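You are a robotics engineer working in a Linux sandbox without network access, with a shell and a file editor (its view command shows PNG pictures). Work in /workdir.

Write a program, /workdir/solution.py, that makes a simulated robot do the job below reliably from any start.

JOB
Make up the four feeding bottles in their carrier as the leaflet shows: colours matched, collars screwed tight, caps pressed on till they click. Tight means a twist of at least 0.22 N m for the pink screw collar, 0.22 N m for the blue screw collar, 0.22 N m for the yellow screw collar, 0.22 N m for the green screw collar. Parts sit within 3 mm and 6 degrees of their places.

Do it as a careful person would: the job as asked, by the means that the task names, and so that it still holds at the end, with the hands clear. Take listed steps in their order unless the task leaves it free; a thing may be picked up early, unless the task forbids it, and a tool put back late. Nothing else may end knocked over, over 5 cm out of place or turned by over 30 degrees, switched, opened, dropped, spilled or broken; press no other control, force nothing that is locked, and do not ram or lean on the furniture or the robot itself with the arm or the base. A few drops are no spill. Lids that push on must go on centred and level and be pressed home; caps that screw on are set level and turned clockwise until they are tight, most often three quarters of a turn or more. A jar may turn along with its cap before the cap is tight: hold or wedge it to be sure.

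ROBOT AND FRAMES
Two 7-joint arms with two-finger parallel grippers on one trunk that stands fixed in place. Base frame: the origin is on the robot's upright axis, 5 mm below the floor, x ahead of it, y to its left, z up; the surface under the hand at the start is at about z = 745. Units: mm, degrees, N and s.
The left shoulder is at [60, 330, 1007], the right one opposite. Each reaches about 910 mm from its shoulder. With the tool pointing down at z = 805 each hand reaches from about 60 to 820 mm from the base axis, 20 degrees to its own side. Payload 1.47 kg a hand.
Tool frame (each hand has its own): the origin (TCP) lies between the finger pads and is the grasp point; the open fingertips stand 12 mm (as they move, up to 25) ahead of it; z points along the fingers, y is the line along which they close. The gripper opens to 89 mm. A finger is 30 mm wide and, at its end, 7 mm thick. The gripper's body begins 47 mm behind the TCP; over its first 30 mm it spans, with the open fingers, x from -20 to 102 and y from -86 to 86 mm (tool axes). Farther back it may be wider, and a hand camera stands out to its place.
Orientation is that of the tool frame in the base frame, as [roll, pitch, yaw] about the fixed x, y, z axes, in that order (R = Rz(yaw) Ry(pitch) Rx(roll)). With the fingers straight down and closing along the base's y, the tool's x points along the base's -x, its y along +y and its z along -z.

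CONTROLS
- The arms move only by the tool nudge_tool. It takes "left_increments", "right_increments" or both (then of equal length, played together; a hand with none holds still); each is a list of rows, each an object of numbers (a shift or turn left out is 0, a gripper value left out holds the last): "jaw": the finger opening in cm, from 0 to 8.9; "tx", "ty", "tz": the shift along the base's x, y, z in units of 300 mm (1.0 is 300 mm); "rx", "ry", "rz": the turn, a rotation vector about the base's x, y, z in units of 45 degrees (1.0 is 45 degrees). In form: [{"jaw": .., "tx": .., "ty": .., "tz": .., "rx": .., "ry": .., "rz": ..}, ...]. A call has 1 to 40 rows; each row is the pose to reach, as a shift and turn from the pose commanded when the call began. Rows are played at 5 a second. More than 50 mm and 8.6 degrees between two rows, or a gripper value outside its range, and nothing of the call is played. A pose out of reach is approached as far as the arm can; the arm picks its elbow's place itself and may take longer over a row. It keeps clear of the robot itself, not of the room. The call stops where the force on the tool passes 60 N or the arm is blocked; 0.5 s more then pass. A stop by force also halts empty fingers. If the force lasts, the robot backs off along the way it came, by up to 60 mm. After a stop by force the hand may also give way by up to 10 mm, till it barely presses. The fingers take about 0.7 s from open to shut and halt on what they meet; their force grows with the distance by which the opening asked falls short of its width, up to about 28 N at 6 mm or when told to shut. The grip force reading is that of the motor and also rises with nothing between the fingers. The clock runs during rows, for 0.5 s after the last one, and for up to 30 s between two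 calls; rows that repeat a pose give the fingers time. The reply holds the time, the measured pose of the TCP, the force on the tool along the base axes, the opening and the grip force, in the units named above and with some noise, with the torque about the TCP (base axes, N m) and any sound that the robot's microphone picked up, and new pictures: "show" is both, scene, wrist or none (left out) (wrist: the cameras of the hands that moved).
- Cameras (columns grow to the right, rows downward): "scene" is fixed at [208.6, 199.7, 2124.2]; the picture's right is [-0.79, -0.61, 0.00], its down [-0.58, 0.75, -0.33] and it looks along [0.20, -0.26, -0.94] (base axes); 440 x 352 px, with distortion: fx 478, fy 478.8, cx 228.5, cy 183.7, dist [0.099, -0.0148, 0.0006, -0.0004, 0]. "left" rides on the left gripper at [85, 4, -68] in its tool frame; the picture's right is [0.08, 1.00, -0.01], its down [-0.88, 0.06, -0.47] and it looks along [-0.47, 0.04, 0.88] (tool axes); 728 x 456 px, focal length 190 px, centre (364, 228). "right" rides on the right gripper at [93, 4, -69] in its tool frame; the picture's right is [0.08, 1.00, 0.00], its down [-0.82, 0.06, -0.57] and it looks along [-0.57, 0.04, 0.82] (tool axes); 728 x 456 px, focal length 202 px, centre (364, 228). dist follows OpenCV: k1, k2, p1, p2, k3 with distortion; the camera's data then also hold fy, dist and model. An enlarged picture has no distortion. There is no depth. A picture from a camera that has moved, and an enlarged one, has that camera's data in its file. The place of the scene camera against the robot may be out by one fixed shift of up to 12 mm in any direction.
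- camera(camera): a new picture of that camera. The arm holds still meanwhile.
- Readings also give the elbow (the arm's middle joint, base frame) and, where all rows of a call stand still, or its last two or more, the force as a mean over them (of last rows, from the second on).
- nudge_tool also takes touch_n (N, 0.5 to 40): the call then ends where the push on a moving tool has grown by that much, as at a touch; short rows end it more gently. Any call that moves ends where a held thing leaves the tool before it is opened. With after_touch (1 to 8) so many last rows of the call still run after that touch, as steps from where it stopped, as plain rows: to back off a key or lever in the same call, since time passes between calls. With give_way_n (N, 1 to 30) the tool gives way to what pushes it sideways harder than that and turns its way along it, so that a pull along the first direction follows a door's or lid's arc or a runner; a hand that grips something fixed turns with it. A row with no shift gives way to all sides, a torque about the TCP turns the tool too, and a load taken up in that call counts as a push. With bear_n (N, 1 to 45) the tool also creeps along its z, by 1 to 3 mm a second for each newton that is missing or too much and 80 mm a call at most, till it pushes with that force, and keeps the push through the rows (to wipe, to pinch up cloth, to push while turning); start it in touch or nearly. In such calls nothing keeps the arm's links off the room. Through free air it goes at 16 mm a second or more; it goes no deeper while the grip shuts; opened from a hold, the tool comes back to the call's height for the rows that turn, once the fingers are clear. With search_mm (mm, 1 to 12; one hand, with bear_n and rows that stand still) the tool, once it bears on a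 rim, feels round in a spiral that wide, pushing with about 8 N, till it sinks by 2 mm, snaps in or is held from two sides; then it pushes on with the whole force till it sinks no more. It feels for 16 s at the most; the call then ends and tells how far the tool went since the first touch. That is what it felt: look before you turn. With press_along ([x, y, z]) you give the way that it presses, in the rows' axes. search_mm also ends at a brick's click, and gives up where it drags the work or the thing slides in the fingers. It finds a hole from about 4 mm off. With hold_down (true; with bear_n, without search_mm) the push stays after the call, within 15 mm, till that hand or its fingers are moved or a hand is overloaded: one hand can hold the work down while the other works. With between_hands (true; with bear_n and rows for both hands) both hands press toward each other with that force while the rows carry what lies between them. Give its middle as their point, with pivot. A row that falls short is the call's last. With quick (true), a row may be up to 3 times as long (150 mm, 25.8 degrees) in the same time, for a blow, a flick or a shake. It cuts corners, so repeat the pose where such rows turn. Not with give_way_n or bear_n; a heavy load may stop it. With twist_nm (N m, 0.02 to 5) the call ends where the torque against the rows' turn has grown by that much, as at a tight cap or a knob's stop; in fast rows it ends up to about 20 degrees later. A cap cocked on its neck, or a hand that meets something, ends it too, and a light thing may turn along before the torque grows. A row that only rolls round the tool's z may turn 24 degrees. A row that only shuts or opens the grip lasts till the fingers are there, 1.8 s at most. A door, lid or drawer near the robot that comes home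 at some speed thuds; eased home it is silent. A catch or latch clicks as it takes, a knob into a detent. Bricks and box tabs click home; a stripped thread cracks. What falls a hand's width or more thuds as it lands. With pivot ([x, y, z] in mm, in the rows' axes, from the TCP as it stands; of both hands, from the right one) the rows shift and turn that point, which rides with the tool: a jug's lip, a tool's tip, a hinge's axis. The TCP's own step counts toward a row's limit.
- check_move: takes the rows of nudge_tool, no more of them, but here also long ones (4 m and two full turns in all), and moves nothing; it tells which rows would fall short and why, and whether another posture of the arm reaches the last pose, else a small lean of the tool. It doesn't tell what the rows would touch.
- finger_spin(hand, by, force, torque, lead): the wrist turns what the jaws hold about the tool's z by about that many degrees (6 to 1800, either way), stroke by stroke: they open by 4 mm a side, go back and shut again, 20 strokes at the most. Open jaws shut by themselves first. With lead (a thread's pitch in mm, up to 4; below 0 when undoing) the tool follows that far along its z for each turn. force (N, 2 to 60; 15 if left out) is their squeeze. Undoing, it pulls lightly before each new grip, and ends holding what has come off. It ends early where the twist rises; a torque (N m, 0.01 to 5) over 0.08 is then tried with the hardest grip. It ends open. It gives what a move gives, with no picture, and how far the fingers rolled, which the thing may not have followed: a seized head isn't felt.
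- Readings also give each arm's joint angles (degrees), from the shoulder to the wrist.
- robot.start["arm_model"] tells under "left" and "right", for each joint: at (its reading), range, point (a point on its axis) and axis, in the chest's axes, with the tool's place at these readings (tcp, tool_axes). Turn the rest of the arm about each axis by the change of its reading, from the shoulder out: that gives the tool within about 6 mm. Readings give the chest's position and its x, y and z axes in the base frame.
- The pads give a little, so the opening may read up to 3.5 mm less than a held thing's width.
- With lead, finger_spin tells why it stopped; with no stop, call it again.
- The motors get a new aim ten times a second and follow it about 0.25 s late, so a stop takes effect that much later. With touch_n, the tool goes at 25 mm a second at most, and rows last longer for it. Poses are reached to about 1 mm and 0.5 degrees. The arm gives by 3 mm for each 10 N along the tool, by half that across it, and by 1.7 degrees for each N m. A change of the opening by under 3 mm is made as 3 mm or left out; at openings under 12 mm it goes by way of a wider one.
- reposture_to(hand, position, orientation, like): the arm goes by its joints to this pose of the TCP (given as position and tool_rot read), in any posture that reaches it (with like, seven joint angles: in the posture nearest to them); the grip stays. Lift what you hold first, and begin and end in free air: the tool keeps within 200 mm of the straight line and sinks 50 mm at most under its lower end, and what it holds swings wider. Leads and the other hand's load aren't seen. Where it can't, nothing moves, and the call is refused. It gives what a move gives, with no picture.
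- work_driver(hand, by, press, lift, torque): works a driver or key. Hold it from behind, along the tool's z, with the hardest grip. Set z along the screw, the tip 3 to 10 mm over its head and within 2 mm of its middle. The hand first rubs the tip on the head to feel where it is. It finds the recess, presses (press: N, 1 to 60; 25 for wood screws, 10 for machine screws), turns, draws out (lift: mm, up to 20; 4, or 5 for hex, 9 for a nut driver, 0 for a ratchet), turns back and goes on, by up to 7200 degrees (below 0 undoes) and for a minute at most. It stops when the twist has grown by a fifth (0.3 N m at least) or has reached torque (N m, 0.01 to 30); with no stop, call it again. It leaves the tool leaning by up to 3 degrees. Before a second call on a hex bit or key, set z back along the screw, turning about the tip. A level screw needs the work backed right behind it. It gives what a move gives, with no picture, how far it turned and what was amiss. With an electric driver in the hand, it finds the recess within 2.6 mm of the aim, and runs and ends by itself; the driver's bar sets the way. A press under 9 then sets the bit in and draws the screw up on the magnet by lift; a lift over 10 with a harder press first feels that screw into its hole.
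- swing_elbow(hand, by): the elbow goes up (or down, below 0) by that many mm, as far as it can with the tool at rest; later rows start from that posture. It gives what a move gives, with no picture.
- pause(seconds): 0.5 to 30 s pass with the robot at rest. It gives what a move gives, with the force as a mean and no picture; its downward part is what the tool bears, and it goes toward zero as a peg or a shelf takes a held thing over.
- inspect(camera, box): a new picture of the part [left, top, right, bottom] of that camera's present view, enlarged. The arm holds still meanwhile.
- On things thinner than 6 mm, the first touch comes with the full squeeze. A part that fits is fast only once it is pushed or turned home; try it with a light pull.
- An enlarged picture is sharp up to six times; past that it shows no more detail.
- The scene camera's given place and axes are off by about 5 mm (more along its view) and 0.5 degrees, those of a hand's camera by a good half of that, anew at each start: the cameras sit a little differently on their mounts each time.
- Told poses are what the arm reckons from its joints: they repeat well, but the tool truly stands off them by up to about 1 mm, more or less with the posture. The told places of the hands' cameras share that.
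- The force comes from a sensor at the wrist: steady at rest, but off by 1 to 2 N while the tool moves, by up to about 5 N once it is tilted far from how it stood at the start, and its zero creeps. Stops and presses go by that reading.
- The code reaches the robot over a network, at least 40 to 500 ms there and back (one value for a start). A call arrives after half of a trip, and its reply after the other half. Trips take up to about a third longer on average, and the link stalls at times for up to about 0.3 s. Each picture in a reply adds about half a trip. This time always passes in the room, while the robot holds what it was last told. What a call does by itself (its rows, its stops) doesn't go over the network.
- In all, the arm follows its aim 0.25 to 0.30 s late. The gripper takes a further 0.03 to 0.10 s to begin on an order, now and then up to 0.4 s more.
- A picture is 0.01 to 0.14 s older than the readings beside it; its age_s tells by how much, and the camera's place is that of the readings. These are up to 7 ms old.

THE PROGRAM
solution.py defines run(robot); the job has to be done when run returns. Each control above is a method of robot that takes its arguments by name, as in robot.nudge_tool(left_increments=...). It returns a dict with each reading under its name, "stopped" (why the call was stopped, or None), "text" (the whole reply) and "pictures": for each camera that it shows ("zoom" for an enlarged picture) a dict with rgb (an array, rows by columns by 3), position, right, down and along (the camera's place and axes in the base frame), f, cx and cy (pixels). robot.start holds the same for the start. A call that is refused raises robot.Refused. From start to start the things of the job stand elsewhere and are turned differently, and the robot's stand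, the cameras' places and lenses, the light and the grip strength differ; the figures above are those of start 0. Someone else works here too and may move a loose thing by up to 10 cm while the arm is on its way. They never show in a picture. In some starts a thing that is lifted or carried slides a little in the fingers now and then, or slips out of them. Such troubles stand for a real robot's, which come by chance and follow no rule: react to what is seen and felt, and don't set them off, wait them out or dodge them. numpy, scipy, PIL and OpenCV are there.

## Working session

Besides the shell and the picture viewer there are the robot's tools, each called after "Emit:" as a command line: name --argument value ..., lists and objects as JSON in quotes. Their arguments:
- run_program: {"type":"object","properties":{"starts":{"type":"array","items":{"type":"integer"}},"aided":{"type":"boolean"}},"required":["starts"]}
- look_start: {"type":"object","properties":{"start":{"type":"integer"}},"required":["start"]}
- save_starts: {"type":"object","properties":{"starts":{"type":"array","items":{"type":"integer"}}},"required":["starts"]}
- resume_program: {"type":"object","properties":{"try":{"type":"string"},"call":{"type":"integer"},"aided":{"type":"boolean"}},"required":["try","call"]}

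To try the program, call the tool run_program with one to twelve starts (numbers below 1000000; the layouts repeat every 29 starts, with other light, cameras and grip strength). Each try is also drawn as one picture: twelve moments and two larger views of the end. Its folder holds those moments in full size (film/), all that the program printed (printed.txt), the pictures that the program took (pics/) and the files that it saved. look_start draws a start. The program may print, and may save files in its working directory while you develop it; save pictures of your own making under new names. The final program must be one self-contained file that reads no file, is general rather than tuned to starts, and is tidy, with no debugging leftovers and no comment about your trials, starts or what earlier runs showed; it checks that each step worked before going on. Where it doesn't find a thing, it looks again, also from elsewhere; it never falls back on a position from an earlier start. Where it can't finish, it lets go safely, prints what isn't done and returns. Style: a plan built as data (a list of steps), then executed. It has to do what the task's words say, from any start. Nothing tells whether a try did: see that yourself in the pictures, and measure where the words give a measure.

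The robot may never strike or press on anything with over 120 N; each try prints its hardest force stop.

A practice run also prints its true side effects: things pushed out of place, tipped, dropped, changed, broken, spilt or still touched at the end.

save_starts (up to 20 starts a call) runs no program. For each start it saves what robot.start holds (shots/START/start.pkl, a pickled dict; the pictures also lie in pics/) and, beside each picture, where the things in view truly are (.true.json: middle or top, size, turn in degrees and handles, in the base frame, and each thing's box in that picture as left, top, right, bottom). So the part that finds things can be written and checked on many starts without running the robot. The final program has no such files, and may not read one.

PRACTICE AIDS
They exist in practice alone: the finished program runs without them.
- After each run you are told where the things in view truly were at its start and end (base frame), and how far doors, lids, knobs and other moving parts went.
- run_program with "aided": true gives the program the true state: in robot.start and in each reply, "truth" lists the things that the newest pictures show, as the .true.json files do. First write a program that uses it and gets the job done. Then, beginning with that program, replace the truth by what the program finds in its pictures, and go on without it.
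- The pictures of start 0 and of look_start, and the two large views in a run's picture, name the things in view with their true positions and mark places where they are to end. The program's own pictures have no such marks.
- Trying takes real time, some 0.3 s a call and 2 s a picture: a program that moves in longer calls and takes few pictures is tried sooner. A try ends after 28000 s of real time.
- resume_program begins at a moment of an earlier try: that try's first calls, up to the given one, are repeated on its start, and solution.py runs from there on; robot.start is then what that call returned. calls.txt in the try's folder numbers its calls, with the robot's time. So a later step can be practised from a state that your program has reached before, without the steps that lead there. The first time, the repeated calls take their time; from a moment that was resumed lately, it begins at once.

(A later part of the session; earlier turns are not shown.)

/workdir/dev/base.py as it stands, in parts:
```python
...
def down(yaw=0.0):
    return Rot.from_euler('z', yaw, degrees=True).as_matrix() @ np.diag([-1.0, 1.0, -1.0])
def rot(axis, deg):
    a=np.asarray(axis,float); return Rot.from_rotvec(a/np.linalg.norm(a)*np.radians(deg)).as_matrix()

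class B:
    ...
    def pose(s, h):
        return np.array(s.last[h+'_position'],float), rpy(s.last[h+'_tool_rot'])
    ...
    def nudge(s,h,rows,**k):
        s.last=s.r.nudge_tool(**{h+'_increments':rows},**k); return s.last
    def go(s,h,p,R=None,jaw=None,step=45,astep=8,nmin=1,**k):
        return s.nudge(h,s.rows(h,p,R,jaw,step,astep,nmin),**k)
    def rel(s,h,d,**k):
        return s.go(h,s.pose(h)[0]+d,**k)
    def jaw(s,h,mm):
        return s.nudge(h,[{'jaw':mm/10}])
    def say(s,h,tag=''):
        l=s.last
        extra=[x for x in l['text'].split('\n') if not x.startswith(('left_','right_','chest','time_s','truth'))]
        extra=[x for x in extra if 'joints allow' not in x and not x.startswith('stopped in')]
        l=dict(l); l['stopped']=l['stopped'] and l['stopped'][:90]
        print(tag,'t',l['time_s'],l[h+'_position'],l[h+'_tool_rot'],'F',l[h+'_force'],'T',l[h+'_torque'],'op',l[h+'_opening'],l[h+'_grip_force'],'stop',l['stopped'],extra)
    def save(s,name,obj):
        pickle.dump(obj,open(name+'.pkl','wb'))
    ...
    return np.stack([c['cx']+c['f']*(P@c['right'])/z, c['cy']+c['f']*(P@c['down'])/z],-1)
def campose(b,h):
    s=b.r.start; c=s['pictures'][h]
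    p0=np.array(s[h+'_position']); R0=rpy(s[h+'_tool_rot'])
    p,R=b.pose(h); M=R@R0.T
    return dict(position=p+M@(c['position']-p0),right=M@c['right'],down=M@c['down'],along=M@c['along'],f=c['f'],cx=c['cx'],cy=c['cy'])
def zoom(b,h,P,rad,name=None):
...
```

View /workdir/pics/a.png

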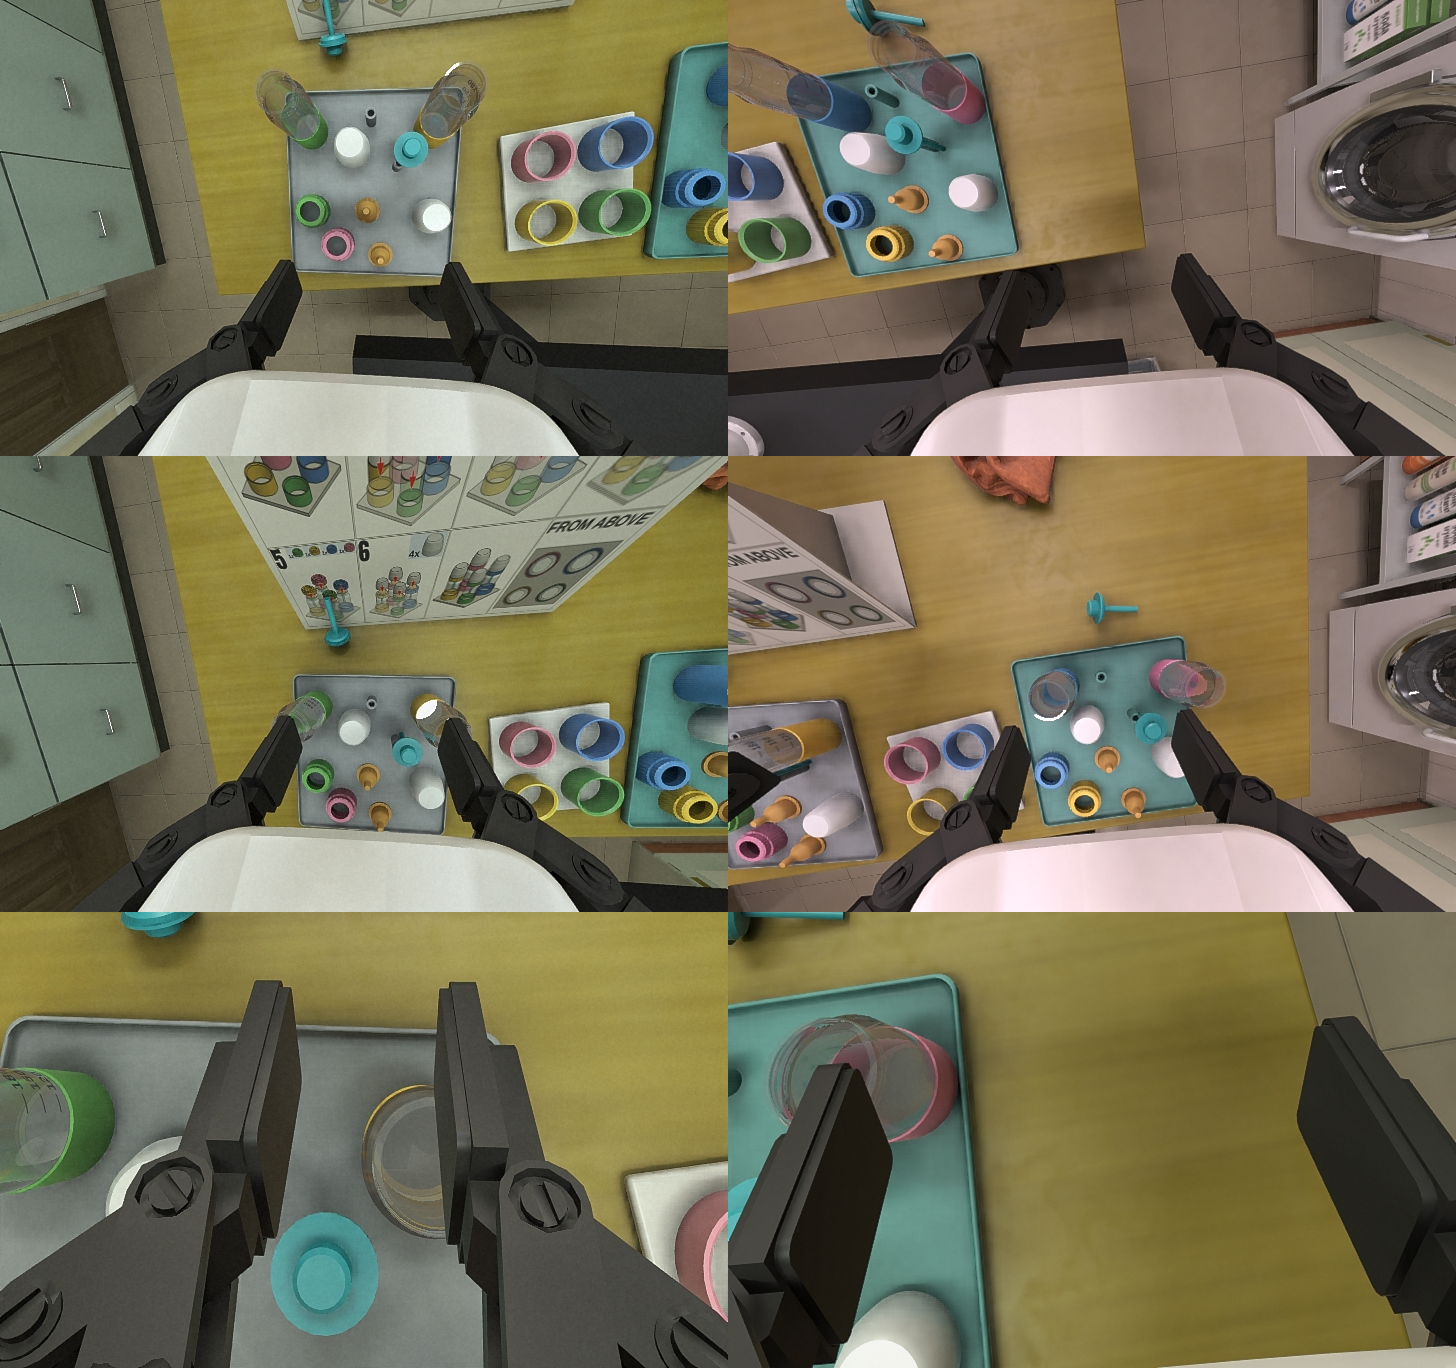

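```bash
cd /workdir; cat > dev/kin.py <<'E'
class Chain:
    """Batched forward and inverse kinematics of one arm, from the robot's own arm model."""

    def __init__(self, start, side):
        model = start["arm_model"][side]
        chest, axes = np.array(start["chest position"]), np.array(start["chest axes"]).T
        self.zero = np.radians(model["at"])
        self.points = np.array(model["point"]) @ axes.T + chest
        self.axes = unit(np.array(model["axis"]) @ axes.T)
        self.tcp = axes @ model["tcp"] + chest
        self.tool = Rot.from_matrix(axes @ np.array(model["tool_axes"]).T).as_matrix()
        self.low, self.high = np.radians(np.array(model["range"]) + [12, -12]).T
        self.low[3] = np.radians(45)
        self.shoulder = self.points[0]

    def forward(self, q):
        """TCP, tool axes, joint points and joint axes for rows of joint angles."""
        R, t = np.tile(np.eye(3), (len(q), 1, 1)), np.zeros((len(q), 3))
        points, axes = [], []
        for j in range(7):
            points.append(R @ self.points[j] + t)
            axes.append(R @ self.axes[j])
            R = R @ Rot.from_rotvec(np.outer(q[:, j] - self.zero[j], self.axes[j])).as_matrix()
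            t = points[-1] - R @ self.points[j]
        return R @ self.tcp + t, R @ self.tool, np.stack(points, 1), np.stack(axes, 1)

    def refine(self, q, p, R, rounds=30):
        """Damped least squares from q; returns the angles and which poses they reach."""
        for i in range(rounds + 1):
            at, tool, points, axes = self.forward(q)
            error = np.hstack([(p - at) / 300, Rot.from_matrix(R @ tool.transpose(0, 2, 1)).as_rotvec()])
            if i == rounds:
                return q, np.linalg.norm(error, axis=1) < 0.01
            J = np.concatenate([np.cross(axes, at[:, None] - points) / 300, axes], 2)
            J = J * np.where((q <= self.low) | (q >= self.high), 0.3, 1.0)[..., None]
            ease = -q * [0, 0, 0.3, 0, 0.05, 0, 0.03] * (i < rounds - 8)
            error -= np.einsum("nji,nj->ni", J, ease)
            gram = J.transpose(0, 2, 1) @ J + 0.003 * np.eye(6)
            step = (J @ np.linalg.solve(gram, error[..., None]))[..., 0] + ease
            step /= np.maximum(1, np.abs(step).max(1, keepdims=True) / 0.4)
            q = np.clip(q + step, self.low, self.high)

    def solve(self, p, R):
        """Elbow-up postures for tool poses, and a strain for each (infinite when out of reach)."""
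        wrist = p - 250 * R[:, :, 2] - self.shoulder
        best, strain = np.zeros((len(p), 7)), np.full(len(p), np.inf)
        for bend in (60, -45):
            q = np.tile(np.radians([0, 15, 0, 100, 0, bend, 0]), (len(p), 1))
            q[:, 0] = np.arctan2(wrist[:, 1], wrist[:, 0]) * np.sign(self.axes[0, 2])
            q, reached = self.refine(q, p, R)
            cost = np.where(reached, q ** 2 @ [0.05, 0, 0.5, 0, 0.25, 0, 0.15], np.inf)
            best[cost < strain], strain = q[cost < strain], np.minimum(cost, strain)
        return best, strain
def unit(v):
    v=np.asarray(v,float)
    return v/np.maximum(np.linalg.norm(v,axis=-1,keepdims=True),1e-9)
E
cat > dev/t1.py <<'E'
import time
st=pickle.load(open('shots/2/start.pkl','rb'))
C=Chain(st,'left')
d=pickle.load(open('runs/009_start5/data.pkl','rb'))
for x in d[:8]:
    if x['hand']=='left':
        p,R,_,_=C.forward(np.radians([x['read']['left_joint angles']])); print(np.round(p[0]-x['p'],1),np.degrees(Rot.from_matrix(R[0]@x['R'].T).magnitude()).round(2))
for P in ([583,51,800],[772,-30,815]):
  for tilt in (50,65,80,-50,-65):
    Rs=[];bs=list(range(60,200,20))
    for beta in bs:
        Rs.append(rot([0,0,1],beta-180)@rot([0,1,0],-abs(tilt))@down(180 if tilt>0 else 0))
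    t=time.time(); q,s=C.solve(np.tile(P,(len(Rs),1)).astype(float),np.array(Rs))
    print(P,tilt,' '.join(f'{b}:{x:.1f}' for b,x in zip(bs,s)), np.degrees(q[1]).round(),np.degrees(q[3]).round())
t=time.time(); C.solve(np.tile(P,(700,1)).astype(float),np.array(Rs*100)); print(time.time()-t)
E
cat dev/base.py dev/kin.py dev/t1.py > /tmp/t.py; python3 /tmp/t.py
python3 - <<'E'
import pickle,numpy as np
r=pickle.load(open('/workdir/runs/007_start2/tray.pkl','rb')); c=r['pictures']['right']
def bp(u,v,z):
    d=np.array(c['along'])+np.array(c['right'])*(u-c['cx'])/c['f']+np.array(c['down'])*(v-c['cy'])/c['f']
    p=np.array(c['position']); return p+d*(z-p[2])/d[2]
k=728/533.3
print(bp((760-533.3)*k,(739-668)*k,776),bp((871-533.3)*k,(815-668)*k,776), 'teat',bp((805-533.3)*k,(855-668)*k,773))
E
```

```text
[ 0.2 -0.2  0.1] 0.11
[-0.6  0.5 -0.2] 0.09
[-0.1  0.7 -0. ] 0.08
[-0.1  0.8 -0. ] 0.08
[583, 51, 800] 50 60:0.9 80:1.0 100:0.9 120:0.5 140:0.0 160:0.0 180:0.4 [   4.   39.   11.  101.   57.   55. -128.] [  8.  42.  -0. 114. -75. -39.  31.]
[583, 51, 800] 65 60:1.0 80:1.2 100:0.6 120:0.3 140:0.0 160:0.0 180:0.2 [   0.   45.   10.   98.   67.   66. -138.] [  8.  51.  -1. 116. -59. -58.  13.]
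[583, 51, 800] 80 60:1.1 80:1.4 100:0.5 120:0.2 140:0.0 160:0.0 180:0.2 [  -3.   53.   11.   93.   74.   79. -144.] [ 11.  62.  -3. 110. -52. -77.   8.]
[583, 51, 800] -50 60:0.3 80:0.4 100:0.6 120:1.0 140:1.2 160:1.3 180:1.1 [  9.  38.   5. 101.  60.  57.  51.] [ 17.  28.   7. 118. 108.  26.  42.]
[583, 51, 800] -65 60:0.3 80:0.5 100:0.7 120:1.2 140:1.3 160:1.3 180:1.3 [ 4. 45.  6. 98. 70. 69. 41.] [ 13.  30.   5. 123. 123.  45.  24.]
[772, -30, 815] 50 60:inf 80:inf 100:0.6 120:0.5 140:0.1 160:0.1 180:0.4 [0. 0. 0. 0. 0. 0. 0.] [  7.  61.  26.  70.  39.  18. -81.]
[772, -30, 815] 65 60:inf 80:inf 100:0.9 120:0.9 140:0.1 160:0.0 180:0.7 [0. 0. 0. 0. 0. 0. 0.] [-14.  81.  62.  77.   7.   3. -82.]
[772, -30, 815] 80 60:inf 80:inf 100:1.2 120:1.4 140:0.1 160:0.0 180:1.3 [0. 0. 0. 0. 0. 0. 0.] [-22. 103.  82.  78. -12.   2. -90.]
[772, -30, 815] -50 60:inf 80:inf 100:0.6 120:0.7 140:0.8 160:0.9 180:0.7 [0. 0. 0. 0. 0. 0. 0.] [19. 59.  8. 67. 63. 26. 89.]
[772, -30, 815] -65 60:inf 80:inf 100:0.6 120:0.8 140:1.1 160:1.2 180:1.0 [0. 0. 0. 0. 0. 0. 0.] [14. 60. 11. 70. 94. 30. 56.]
0.10976743698120117
[ 476.37367242 -221.23980388  776.        ] [ 385.42296709 -354.72352119  776.        ] teat [ 312.28849449 -265.80331748  773.        ]
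```

```bash
cd /workdir; cat > dev/e7.py <<'E'
import builtins
LOG=open('log.txt','w')
def print(*a): builtins.print(*a,file=LOG,flush=True)
def yaws(b):
    d={t['name']:t for t in b.last['truth']}
    B_,C,K=d['pink feeding bottle'],d['pink screw collar'],d['bottle carrier']
    l=b.last
    print('   t',l['time_s'],'z',l['right_position'][2],'yaw',l['right_tool_rot'][2],'F',l['right_force'],'Tz',l['right_torque'][2],'LTz',l['left_torque'][2],'| bottle',B_['yaw'],'collar',C['foot_top_z'],C['yaw'],C['tilt'],'turned',(175-C['yaw']+B_['yaw'])%360,l['stopped'] and l['stopped'][:80],[k+str(l[k]) for k in l if 'ound' in k or 'heard' in k])
def euler(R): return [float(x) for x in Rot.from_matrix(R).as_euler('xyz',degrees=True)]
def run(robot):
    b=B(robot); H='right'
    print(list(robot.start.keys()))
    st=pickle.loads(bytes.fromhex(ST))
    C=Chain(st,'left')
    P=np.array([582.3,51.2,731+72.]); R=rot([0,0,1],125-180)@rot([0,1,0],-78)@down(180)
    T=P-R[:,2]*12; pre=T-R[:,2]*60+[0,0,150]
    q,s=C.solve(pre[None],R[None])
    b.jaw(H,62); p0=b.pose(H)[0]
    b.go(H,p0,down(180-10))
    b.rel('left',[0,30,70])
    b.last=robot.reposture_to(hand='left',position=list(pre),orientation=euler(R),like=list(np.degrees(q[0]))); b.say('left'); print(np.degrees(q).round(),b.last['left_joint angles'])
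    b.go('left',T-R[:,2]*60,R,jaw=64); b.go('left',T,R,step=10,touch_n=6); b.say('left')
    b.jaw('left',0); b.say('left')
    r=robot.check_move(right_increments=[{'rz':k*8/45} for k in range(1,20)]); print(r['text'])
    r=robot.check_move(right_increments=[{'rz':-k*8/45} for k in range(1,20)]); print(r['text'])
    r=robot.check_move(right_increments=[{'rz':-1}]+[{'rz':-1,'tz':-k*3/300} for k in range(1,20)]); print(r['text'])
    z=0
    for stroke in range(5):
        b.jaw(H,0); yaws(b)
        if stroke<2:
            b.nudge(H,[{'rz':-(k+1)*7.5/45,'tz':-(k+1)*7.5/360*4/300} for k in range(12)],twist_nm=0.2); yaws(b)
        else:
            for i in range(15):
                b.nudge(H,[{'rz':-3/45},{'rz':-6/45}]); yaws(b)
                if abs(b.last['right_torque'][2])>0.9: break
            if abs(b.last['right_torque'][2])>0.5: break
        z-=1
        b.jaw(H,62); b.go(H,p0+[0,0,z],down(170))
    b.jaw(H,62); yaws(b); b.jaw('left',64); b.go('left',T-R[:,2]*70,R); b.rel('left',[0,0,40])
    b.go(H,[*P[:2],1000],down(180),jaw=70)
    xy=[476.4,-221.2]; D=down(180)
    b.go(H,[*xy,1000],D); b.go(H,[*xy,800],D); b.go(H,[*xy,760],D,step=10,touch_n=6); b.jaw(H,50); b.say(H,'cap 50'); b.jaw(H,0); b.say(H,'cap 0')
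    b.go(H,[*xy,1000],D); b.go(H,[*P[:2],1000],D)
    Q=[t for t in b.last['truth'] if t['name']=='pink screw collar'][0]['centre']
    b.go(H,[Q[0]-.7,Q[1],930],D); b.save('held_cap',b.last); zoom(b,'left',[Q[0],Q[1],925],40,'s_cap')
    b.go(H,[Q[0]-.7,Q[1],880],D,step=2,touch_n=4); b.say(H,'touch')
    for i in range(14):
        b.nudge(H,[{'tz':-1/300}]*3); b.say(H,'push')
        if b.last['right_force'][2]>45: break
    zoom(b,'left',[Q[0],Q[1],870],40,'s_cap2')
    b.jaw(H,70); b.rel(H,[0,0,80])
E
python3 -c "
import pickle
s=pickle.load(open('shots/2/start.pkl','rb'))
print('ST=',repr(pickle.dumps({k:s[k] for k in ['arm_model','chest position','chest axes']}).hex()))" > /tmp/st.py
sed -i 's/^def campose(b,h):/def campose(b,h):\n    if h not in b.r.start["pictures"]: return b.r.camera(camera=h)["pictures"][h]/' dev/base.py
cat dev/base.py dev/kin.py /tmp/st.py dev/e7.py > solution.py
```

```text
(no output)
```

Emit:
resume_program --try "007_start2" --call 79 --aided true

```text
start 2: the program ran to its end; ended at 310 s after 106 calls; force stops 0; side effects: none; picture: runs/010_start2/film.png
truly, at the start (base frame, mm): bottle carrier middle [527.0, 11.0, 749.0], turned -97.0 degrees; pink feeding bottle middle [494.0, -359.0, 790.0], turned -173.0 degrees; vent tube middle [632.0, 283.0, 773.0], turned -14.0 degrees; latex teat middle [482.0, 314.0, 754.0], turned -91.0 degrees; blue feeding bottle middle [531.0, -170.0, 790.0], turned 158.0 degrees; vent tube middle [571.0, 250.0, 773.0], turned -23.0 degrees; latex teat middle [426.0, 270.0, 754.0], turned 67.0 degrees; yellow feeding bottle middle [637.0, 398.0, 790.0], turned 133.0 degrees; vent tube middle [535.0, -280.0, 749.0], turned -43.0 degrees; latex teat middle [378.0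, -269.0, 754.0], turned -67.0 degrees; green feeding bottle middle [641.0, 217.0, 790.0], turned 49.0 degrees; vent tube middle [438.0, -289.0, 773.0], turned -16.0 degrees; latex teat middle [312.0, -265.0, 754.0], turned -75.0 degrees; pink screw collar middle [315.0, -196.0, 746.0], turned 18.0 degrees; teat cap middle [581.0, 322.0, 755.0], turned -4.0 degrees; blue screw collar middle [431.0, 381.0, 746.0], turned -103.0 degrees
truly, at the end (base frame, mm): bottle carrier middle [534.0, 2.0, 749.0], turned -97.0 degrees; pink feeding bottle middle [587.0, 43.0, 796.0], turned 120.0 degrees; vent tube middle [632.0, 283.0, 773.0], turned -14.0 degrees; latex teat middle [487.0, 311.0, 754.0], turned -92.0 degrees; blue feeding bottle middle [531.0, -170.0, 790.0], turned 158.0 degrees; vent tube middle [571.0, 250.0, 773.0], turned -23.0 degrees; latex teat middle [431.0, 272.0, 754.0], turned 55.0 degrees; yellow feeding bottle middle [637.0, 398.0, 790.0], turned 133.0 degrees; vent tube middle [540.0, -285.0, 749.0], turned -43.0 degrees; latex teat middle [587.0, 42.0, 873.0], turned -144.0 degrees; green feeding bottle middle [642.0, 216.0, 790.0], turned 49.0 degrees; vent tube middle [587.0, 42.0, 828.0], turned -94.0 degrees; latex teat middle [312.0, -265.0, 754.0], turned -75.0 degrees; pink screw collar middle [587.0, 43.0, 856.0], turned 143.0 degrees; teat cap middle [581.0, 322.0, 755.0], turned -4.0 degrees; blue screw collar middle [431.0, 380.0, 746.0], turned -103.0 degrees
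```

```bash
cd /workdir/runs/010*; cut -c1-330 log.txt
```

```text
['stopped', 'text', 'time_s', 'left_position', 'left_tool_rot', 'left_force', 'left_mean force', 'left_torque', 'left_opening', 'left_grip_force', 'left_joint angles', 'left_elbow', 'right_position', 'right_tool_rot', 'right_force', 'right_mean force', 'right_torque', 'right_opening', 'right_grip_force', 'right_joint angles', 'r
 t 174.8 [541.6, 109.2, 968.2] [179.6, -77.8, -54.5] F [-3.6, -1.4, -0.3] T [0.0, -0.14, 0.54] op 88.8 0.0 stop None []
[[  0.  25.  -0. 137. -60. -68.  16.]] [1.5, 25.0, -1.7, 137.0, -59.5, -68.6, 16.4]
 t 180.3 [569.6, 86.9, 825.0] [-173.7, -78.1, -60.3] F [-3.6, -1.4, -0.3] T [0.0, -0.12, 0.54] op 64.0 0.1 stop stopped in row 6 (left hand): the arm was blocked (forearm on something outside); the comm ['the left wrist leant on something, up to 43 N', 'hardest press of base, trunk or arm so far: 43 N', 'stops so far: 2']
 t 181.7 [569.3, 87.5, 824.9] [-174.4, -78.0, -59.2] F [-4.0, 0.5, 0.2] T [-0.05, -0.15, 0.57] op 0.0 21.9 stop None ['hardest press of base, trunk or arm so far: 43 N', 'stops so far: 2']
every row is in reach
every row is in reach
every row is in reach
   t 183.5 z 872.4 yaw -10.3 F [-0.6, -3.5, 1.6] Tz -0.04 LTz 0.57 | bottle -160.0 collar [843.0, 877.0] 14.0 9 turned 1.0 None []
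   t 186.5 z 871.1 yaw -100.1 F [1.2, 0.0, 3.0] Tz 0.02 LTz 0.52 | bottle -165.0 collar [842.0, 876.0] -75.0 8 turned 85.0 None []
   t 192.1 z 871.2 yaw -9.7 F [-1.3, -6.0, 2.5] Tz -0.05 LTz 0.58 | bottle -158.0 collar [842.0, 876.0] -52.0 8 turned 69.0 None []
   t 195.1 z 870.1 yaw -99.8 F [0.8, -1.1, 0.2] Tz 0.01 LTz 0.52 | bottle 179.0 collar [843.0, 873.0] -142.0 6 turned 136.0 None []
   t 200.8 z 869.9 yaw -10.2 F [-0.2, -4.0, 1.8] Tz -0.05 LTz 0.56 | bottle 179.0 collar [843.0, 874.0] -101.0 6 turned 95.0 None []
   t 202.0 z 869.9 yaw -16.0 F [-0.6, -3.9, 2.2] Tz -0.02 LTz 0.57 | bottle 180.0 collar [843.0, 874.0] -107.0 6 turned 102.0 None []
   t 203.0 z 869.5 yaw -22.2 F [1.5, -2.0, 1.5] Tz 0.0 LTz 0.54 | bottle 178.0 collar [843.0, 873.0] -113.0 5 turned 106.0 None []
   t 204.1 z 869.5 yaw -28.1 F [1.9, -1.5, 1.6] Tz 0.01 LTz 0.54 | bottle 176.0 collar [843.0, 873.0] -119.0 5 turned 110.0 None []
   t 205.1 z 869.2 yaw -33.9 F [1.6, -1.3, 1.6] Tz 0.0 LTz 0.56 | bottle 172.0 collar [844.0, 872.0] -125.0 4 turned 112.0 None []
   t 206.1 z 868.9 yaw -40.0 F [1.4, 0.0, 0.2] Tz 0.01 LTz 0.53 | bottle 170.0 collar [844.0, 871.0] -132.0 3 turned 117.0 None []
   t 207.1 z 869.0 yaw -46.2 F [0.7, 0.5, 0.5] Tz 0.0 LTz 0.54 | bottle 166.0 collar [844.0, 872.0] -138.0 4 turned 119.0 None []
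   t 208.2 z 868.9 yaw -51.9 F [1.1, 0.4, 0.1] Tz 0.03 LTz 0.55 | bottle 160.0 collar [844.0, 871.0] -143.0 3 turned 118.0 None []
   t 209.2 z 869.0 yaw -57.9 F [1.1, 0.5, 0.1] Tz 0.03 LTz 0.54 | bottle 155.0 collar [844.0, 872.0] -149.0 4 turned 119.0 None []
   t 210.3 z 869.0 yaw -64.1 F [0.4, 0.4, 0.5] Tz 0.0 LTz 0.53 | bottle 148.0 collar [844.0, 872.0] -156.0 4 turned 119.0 None []
   t 211.3 z 868.9 yaw -69.9 F [1.0, -0.1, 0.2] Tz 0.01 LTz 0.54 | bottle 143.0 collar [844.0, 872.0] -162.0 4 turned 120.0 None []
   t 212.3 z 868.7 yaw -76.1 F [0.5, 0.0, 0.2] Tz 0.0 LTz 0.54 | bottle 137.0 collar [844.0, 871.0] -168.0 3 turned 120.0 None []
   t 213.3 z 868.8 yaw -81.9 F [0.2, 0.3, 0.1] Tz 0.01 LTz 0.54 | bottle 131.0 collar [844.0, 872.0] -173.0 4 turned 119.0 None []
   t 214.3 z 868.7 yaw -88.2 F [0.9, 0.0, 0.1] Tz 0.02 LTz 0.53 | bottle 125.0 collar [844.0, 871.0] -180.0 3 turned 120.0 None []
   t 215.4 z 868.8 yaw -94.2 F [1.0, 0.5, 0.2] Tz 0.01 LTz 0.54 | bottle 119.0 collar [844.0, 872.0] 174.0 4 turned 120.0 None []
   t 216.5 z 869.0 yaw -99.9 F [1.0, 0.0, 0.0] Tz 0.01 LTz 0.56 | bottle 113.0 collar [844.0, 871.0] 168.0 3 turned 120.0 None []
   t 222.1 z 868.9 yaw -10.3 F [-1.6, -5.5, 2.3] Tz -0.04 LTz 0.62 | bottle 111.0 collar [843.0, 875.0] -166.0 9 turned 92.0 None []
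   t 223.1 z 868.7 yaw -15.9 F [-0.4, -5.6, 2.5] Tz -0.03 LTz 0.6 | bottle 111.0 collar [843.0, 875.0] -172.0 9 turned 98.0 None []
   t 224.1 z 868.6 yaw -21.9 F [-0.2, -4.0, 1.7] Tz 0.0 LTz 0.59 | bottle 111.0 collar [843.0, 875.0] -178.0 9 turned 104.0 None []
   t 225.1 z 868.3 yaw -28.2 F [0.4, -3.7, 0.4] Tz 0.0 LTz 0.53 | bottle 110.0 collar [843.0, 874.0] 175.0 8 turned 110.0 None []
   t 226.1 z 868.0 yaw -33.9 F [0.0, -3.0, 0.5] Tz -0.01 LTz 0.53 | bottle 108.0 collar [843.0, 874.0] 170.0 8 turned 113.0 None []
   t 227.2 z 867.7 yaw -40.3 F [0.3, -2.9, 0.8] Tz -0.01 LTz 0.53 | bottle 106.0 collar [844.0, 873.0] 163.0 7 turned 118.0 None []
   t 228.3 z 867.7 yaw -46.1 F [0.6, -2.8, 0.3] Tz -0.01 LTz 0.54 | bottle 103.0 collar [844.0, 873.0] 157.0 6 turned 121.0 None []
   t 229.3 z 867.5 yaw -52.2 F [0.9, -2.2, 0.1] Tz 0.01 LTz 0.56 | bottle 99.0 collar [844.0, 873.0] 151.0 5 turned 123.0 None []
   t 230.4 z 867.6 yaw -58.1 F [0.4, -1.5, 0.1] Tz 0.01 LTz 0.56 | bottle 96.0 collar [844.0, 873.0] 145.0 5 turned 126.0 None []
   t 232.2 z 867.8 yaw -63.9 F [0.5, -0.4, 0.0] Tz 0.0 LTz 0.53 | bottle 95.0 collar [844.0, 873.0] 139.0 5 turned 131.0 None []
   t 233.3 z 869.0 yaw -70.1 F [0.4, -1.2, 0.2] Tz 0.02 LTz 0.56 | bottle 90.0 collar [845.0, 874.0] 133.0 5 turned 132.0 None []
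   t 234.3 z 868.9 yaw -76.2 F [0.1, -1.1, 0.0] Tz 0.02 LTz 0.56 | bottle 85.0 collar [845.0, 874.0] 127.0 5 turned 133.0 None []
   t 235.4 z 868.6 yaw -82.0 F [0.4, -0.8, 0.1] Tz 0.03 LTz 0.57 | bottle 82.0 collar [845.0, 874.0] 121.0 5 turned 136.0 None []
   t 236.4 z 868.5 yaw -88.1 F [0.3, -0.5, -0.2] Tz 0.02 LTz 0.58 | bottle 78.0 collar [845.0, 874.0] 115.0 5 turned 138.0 None []
   t 237.4 z 868.7 yaw -94.1 F [1.0, -0.8, 0.0] Tz 0.01 LTz 0.56 | bottle 76.0 collar [845.0, 874.0] 109.0 5 turned 142.0 None []
   t 238.4 z 868.5 yaw -99.9 F [-0.2, -1.0, 0.1] Tz 0.02 LTz 0.58 | bottle 72.0 collar [845.0, 874.0] 103.0 5 turned 144.0 None []
   t 244.8 z 869.0 yaw -10.0 F [-0.2, -6.1, 3.9] Tz -0.01 LTz 0.57 | bottle 80.0 collar [843.0, 875.0] 169.0 8 turned 86.0 None []
   t 245.8 z 868.8 yaw -15.7 F [-0.6, -5.5, 3.9] Tz -0.01 LTz 0.59 | bottle 80.0 collar [842.0, 875.0] 163.0 8 turned 92.0 None []
   t 246.8 z 868.6 yaw -21.6 F [-0.6, -6.1, 3.9] Tz -0.01 LTz 0.58 | bottle 79.0 collar [843.0, 875.0] 157.0 7 turned 97.0 None []
   t 247.8 z 868.5 yaw -27.6 F [-0.6, -5.6, 3.3] Tz 0.0 LTz 0.57 | bottle 79.0 collar [843.0, 875.0] 151.0 7 turned 103.0 None []
   t 248.8 z 868.5 yaw -33.8 F [0.5, -5.3, 3.4] Tz 0.02 LTz 0.54 | bottle 78.0 collar [843.0, 874.0] 145.0 7 turned 108.0 None []
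   t 249.9 z 868.3 yaw -39.8 F [0.3, -5.0, 3.3] Tz 0.0 LTz 0.51 | bottle 78.0 collar [843.0, 874.0] 139.0 6 turned 114.0 None []
   t 251.0 z 868.2 yaw -45.7 F [1.4, -3.6, 1.3] Tz 0.0 LTz 0.54 | bottle 76.0 collar [843.0, 873.0] 133.0 5 turned 118.0 None []
   t 252.0 z 868.1 yaw -51.9 F [0.1, -3.7, 2.7] Tz 0.01 LTz 0.51 | bottle 75.0 collar [843.0, 873.0] 127.0 5 turned 123.0 None []
   t 253.0 z 868.0 yaw -57.5 F [1.0, -3.7, 2.0] Tz 0.01 LTz 0.53 | bottle 75.0 collar [843.0, 873.0] 121.0 5 turned 129.0 None []
   t 254.0 z 867.8 yaw -63.7 F [1.6, -2.5, 0.9] Tz 0.01 LTz 0.52 | bottle 72.0 collar [843.0, 872.0] 115.0 5 turned 132.0 None []
   t 255.0 z 867.7 yaw -69.8 F [1.3, -3.0, 1.6] Tz 0.03 LTz 0.56 | bottle 68.0 collar [843.0, 872.0] 109.0 4 turned 134.0 None []
   t 256.0 z 867.8 yaw -75.7 F [1.0, -3.4, 1.8] Tz 0.01 LTz 0.56 | bottle 67.0 collar [843.0, 872.0] 103.0 4 turned 139.0 None []
   t 257.1 z 867.6 yaw -81.5 F [0.8, -3.4, 1.4] Tz 0.03 LTz 0.56 | bottle 64.0 collar [843.0, 871.0] 97.0 4 turned 142.0 None []
   t 258.1 z 867.4 yaw -87.5 F [1.2, -3.3, 1.4] Tz 0.03 LTz 0.57 | bottle 61.0 collar [843.0, 871.0] 91.0 4 turned 145.0 None []
   t 259.1 z 867.5 yaw -93.6 F [0.8, -3.5, 0.5] Tz 0.03 LTz 0.57 | bottle 58.0 collar [843.0, 871.0] 85.0 4 turned 148.0 None []
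   t 260.1 z 867.5 yaw -99.7 F [1.0, -3.1, 0.4] Tz 0.04 LTz 0.56 | bottle 57.0 collar [843.0, 871.0] 79.0 4 turned 153.0 None []
   t 265.1 z 866.1 yaw -10.0 F [-1.2, -2.8, 1.9] Tz -0.04 LTz 0.59 | bottle 79.0 collar [842.0, 875.0] 125.0 7 turned 129.0 None []
cap 50 t 278.4 [476.2, -221.4, 760.1] [179.9, 0.0, -0.1] F [0.0, -0.1, 0.3] T [0.01, -0.03, 0.0] op 53.2 9.5 stop None ['hardest press of base, trunk or arm so far: 43 N', 'stops so far: 2']
cap 0 t 279.4 [476.2, -221.4, 760.3] [179.9, 0.0, -0.1] F [-0.4, -0.1, 1.0] T [-0.01, -0.01, 0.01] op 51.6 22.8 stop None ['hardest press of base, trunk or arm so far: 43 N', 'stops so far: 2']
touch t 289.7 [586.0, 41.4, 893.1] [180.0, 0.1, -0.3] F [-0.4, 0.0, 0.5] T [0.02, -0.06, 0.02] op 51.6 22.9 stop stopped in row 21 (right hand): the force on the tool changed by as much as was asked; the ['hardest press of base, trunk or arm so far: 43 N', 'stops so far: 2']
push t 290.9 [585.6, 41.8, 893.0] [179.9, -0.1, -0.3] F [0.0, -0.5, 2.5] T [-0.02, -0.08, 0.02] op 51.6 23.0 stop None ['hardest press of base, trunk or arm so far: 43 N', 'stops so far: 2']
push t 292.1 [585.8, 41.8, 893.0] [179.9, -0.1, -0.3] F [-0.3, -0.6, 3.8] T [-0.04, -0.06, 0.01] op 51.6 23.3 stop None ['hardest press of base, trunk or arm so far: 43 N', 'stops so far: 2']
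push t 293.3 [585.9, 42.2, 893.1] [179.9, -0.2, -0.3] F [-0.7, -0.8, 5.2] T [-0.07, -0.06, 0.01] op 51.6 22.9 stop None ['hardest press of base, trunk or arm so far: 43 N', 'stops so far: 2']
push t 294.5 [586.1, 42.5, 893.1] [179.9, -0.2, -0.3] F [-1.2, -1.2, 6.5] T [-0.08, -0.04, 0.0] op 51.6 23.1 stop None ['hardest press of base, trunk or arm so far: 43 N', 'stops so far: 2']
push t 295.7 [586.1, 42.4, 893.1] [-180.0, -0.3, -0.3] F [-0.9, -0.8, 7.5] T [-0.06, -0.08, 0.01] op 51.6 23.5 stop None ['hardest press of base, trunk or arm so far: 43 N', 'stops so far: 2']
push t 296.9 [586.2, 42.5, 893.0] [180.0, -0.4, -0.3] F [-1.0, -0.9, 8.3] T [-0.08, -0.07, 0.01] op 51.6 23.5 stop None ['hardest press of base, trunk or arm so far: 43 N', 'stops so far: 2']
push t 298.2 [586.4, 42.7, 893.0] [180.0, -0.4, -0.3] F [-1.4, -1.0, 9.8] T [-0.09, -0.07, 0.0] op 52.0 23.4 stop None ['hardest press of base, trunk or arm so far: 43 N', 'stops so far: 2']
push t 299.4 [586.7, 43.2, 892.9] [-179.9, -0.5, -0.3] F [-1.8, -1.4, 11.2] T [-0.03, -0.05, 0.01] op 52.0 23.1 stop None ['hardest press of base, trunk or arm so far: 43 N', 'stops so far: 2']
push t 300.6 [586.7, 43.2, 892.9] [-179.9, -0.5, -0.3] F [-1.8, -1.5, 11.1] T [-0.02, -0.06, 0.02] op 52.0 23.3 stop None ['hardest press of base, trunk or arm so far: 43 N', 'stops so far: 2']
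push t 301.8 [586.6, 43.4, 892.6] [-179.7, -0.5, -0.2] F [-1.8, -1.1, 11.9] T [0.0, -0.06, 0.03] op 51.6 23.8 stop None ['hardest press of base, trunk or arm so far: 43 N', 'stops so far: 2']
push t 303.0 [586.5, 44.0, 891.8] [-179.6, -0.5, -0.2] F [-2.6, -1.4, 12.9] T [0.02, -0.07, 0.02] op 51.6 22.4 stop None ['hardest press of base, trunk or arm so far: 43 N', 'stops so far: 2']
push t 304.2 [586.6, 44.0, 891.8] [-179.7, -0.5, -0.3] F [-2.6, -1.7, 13.5] T [-0.01, -0.06, 0.01] op 51.6 22.3 stop None ['hardest press of base, trunk or arm so far: 43 N', 'stops so far: 2']
push t 305.4 [586.7, 44.0, 891.7] [-179.7, -0.6, -0.3] F [-2.9, -2.1, 14.9] T [-0.04, -0.05, 0.0] op 51.6 22.5 stop None ['hardest press of base, trunk or arm so far: 43 N', 'stops so far: 2']
push t 306.6 [586.8, 44.0, 891.7] [-179.7, -0.6, -0.3] F [-3.6, -2.4, 16.1] T [-0.08, -0.06, -0.01] op 51.6 22.9 stop None ['hardest press of base, trunk or arm so far: 43 N', 'stops so far: 2']
```

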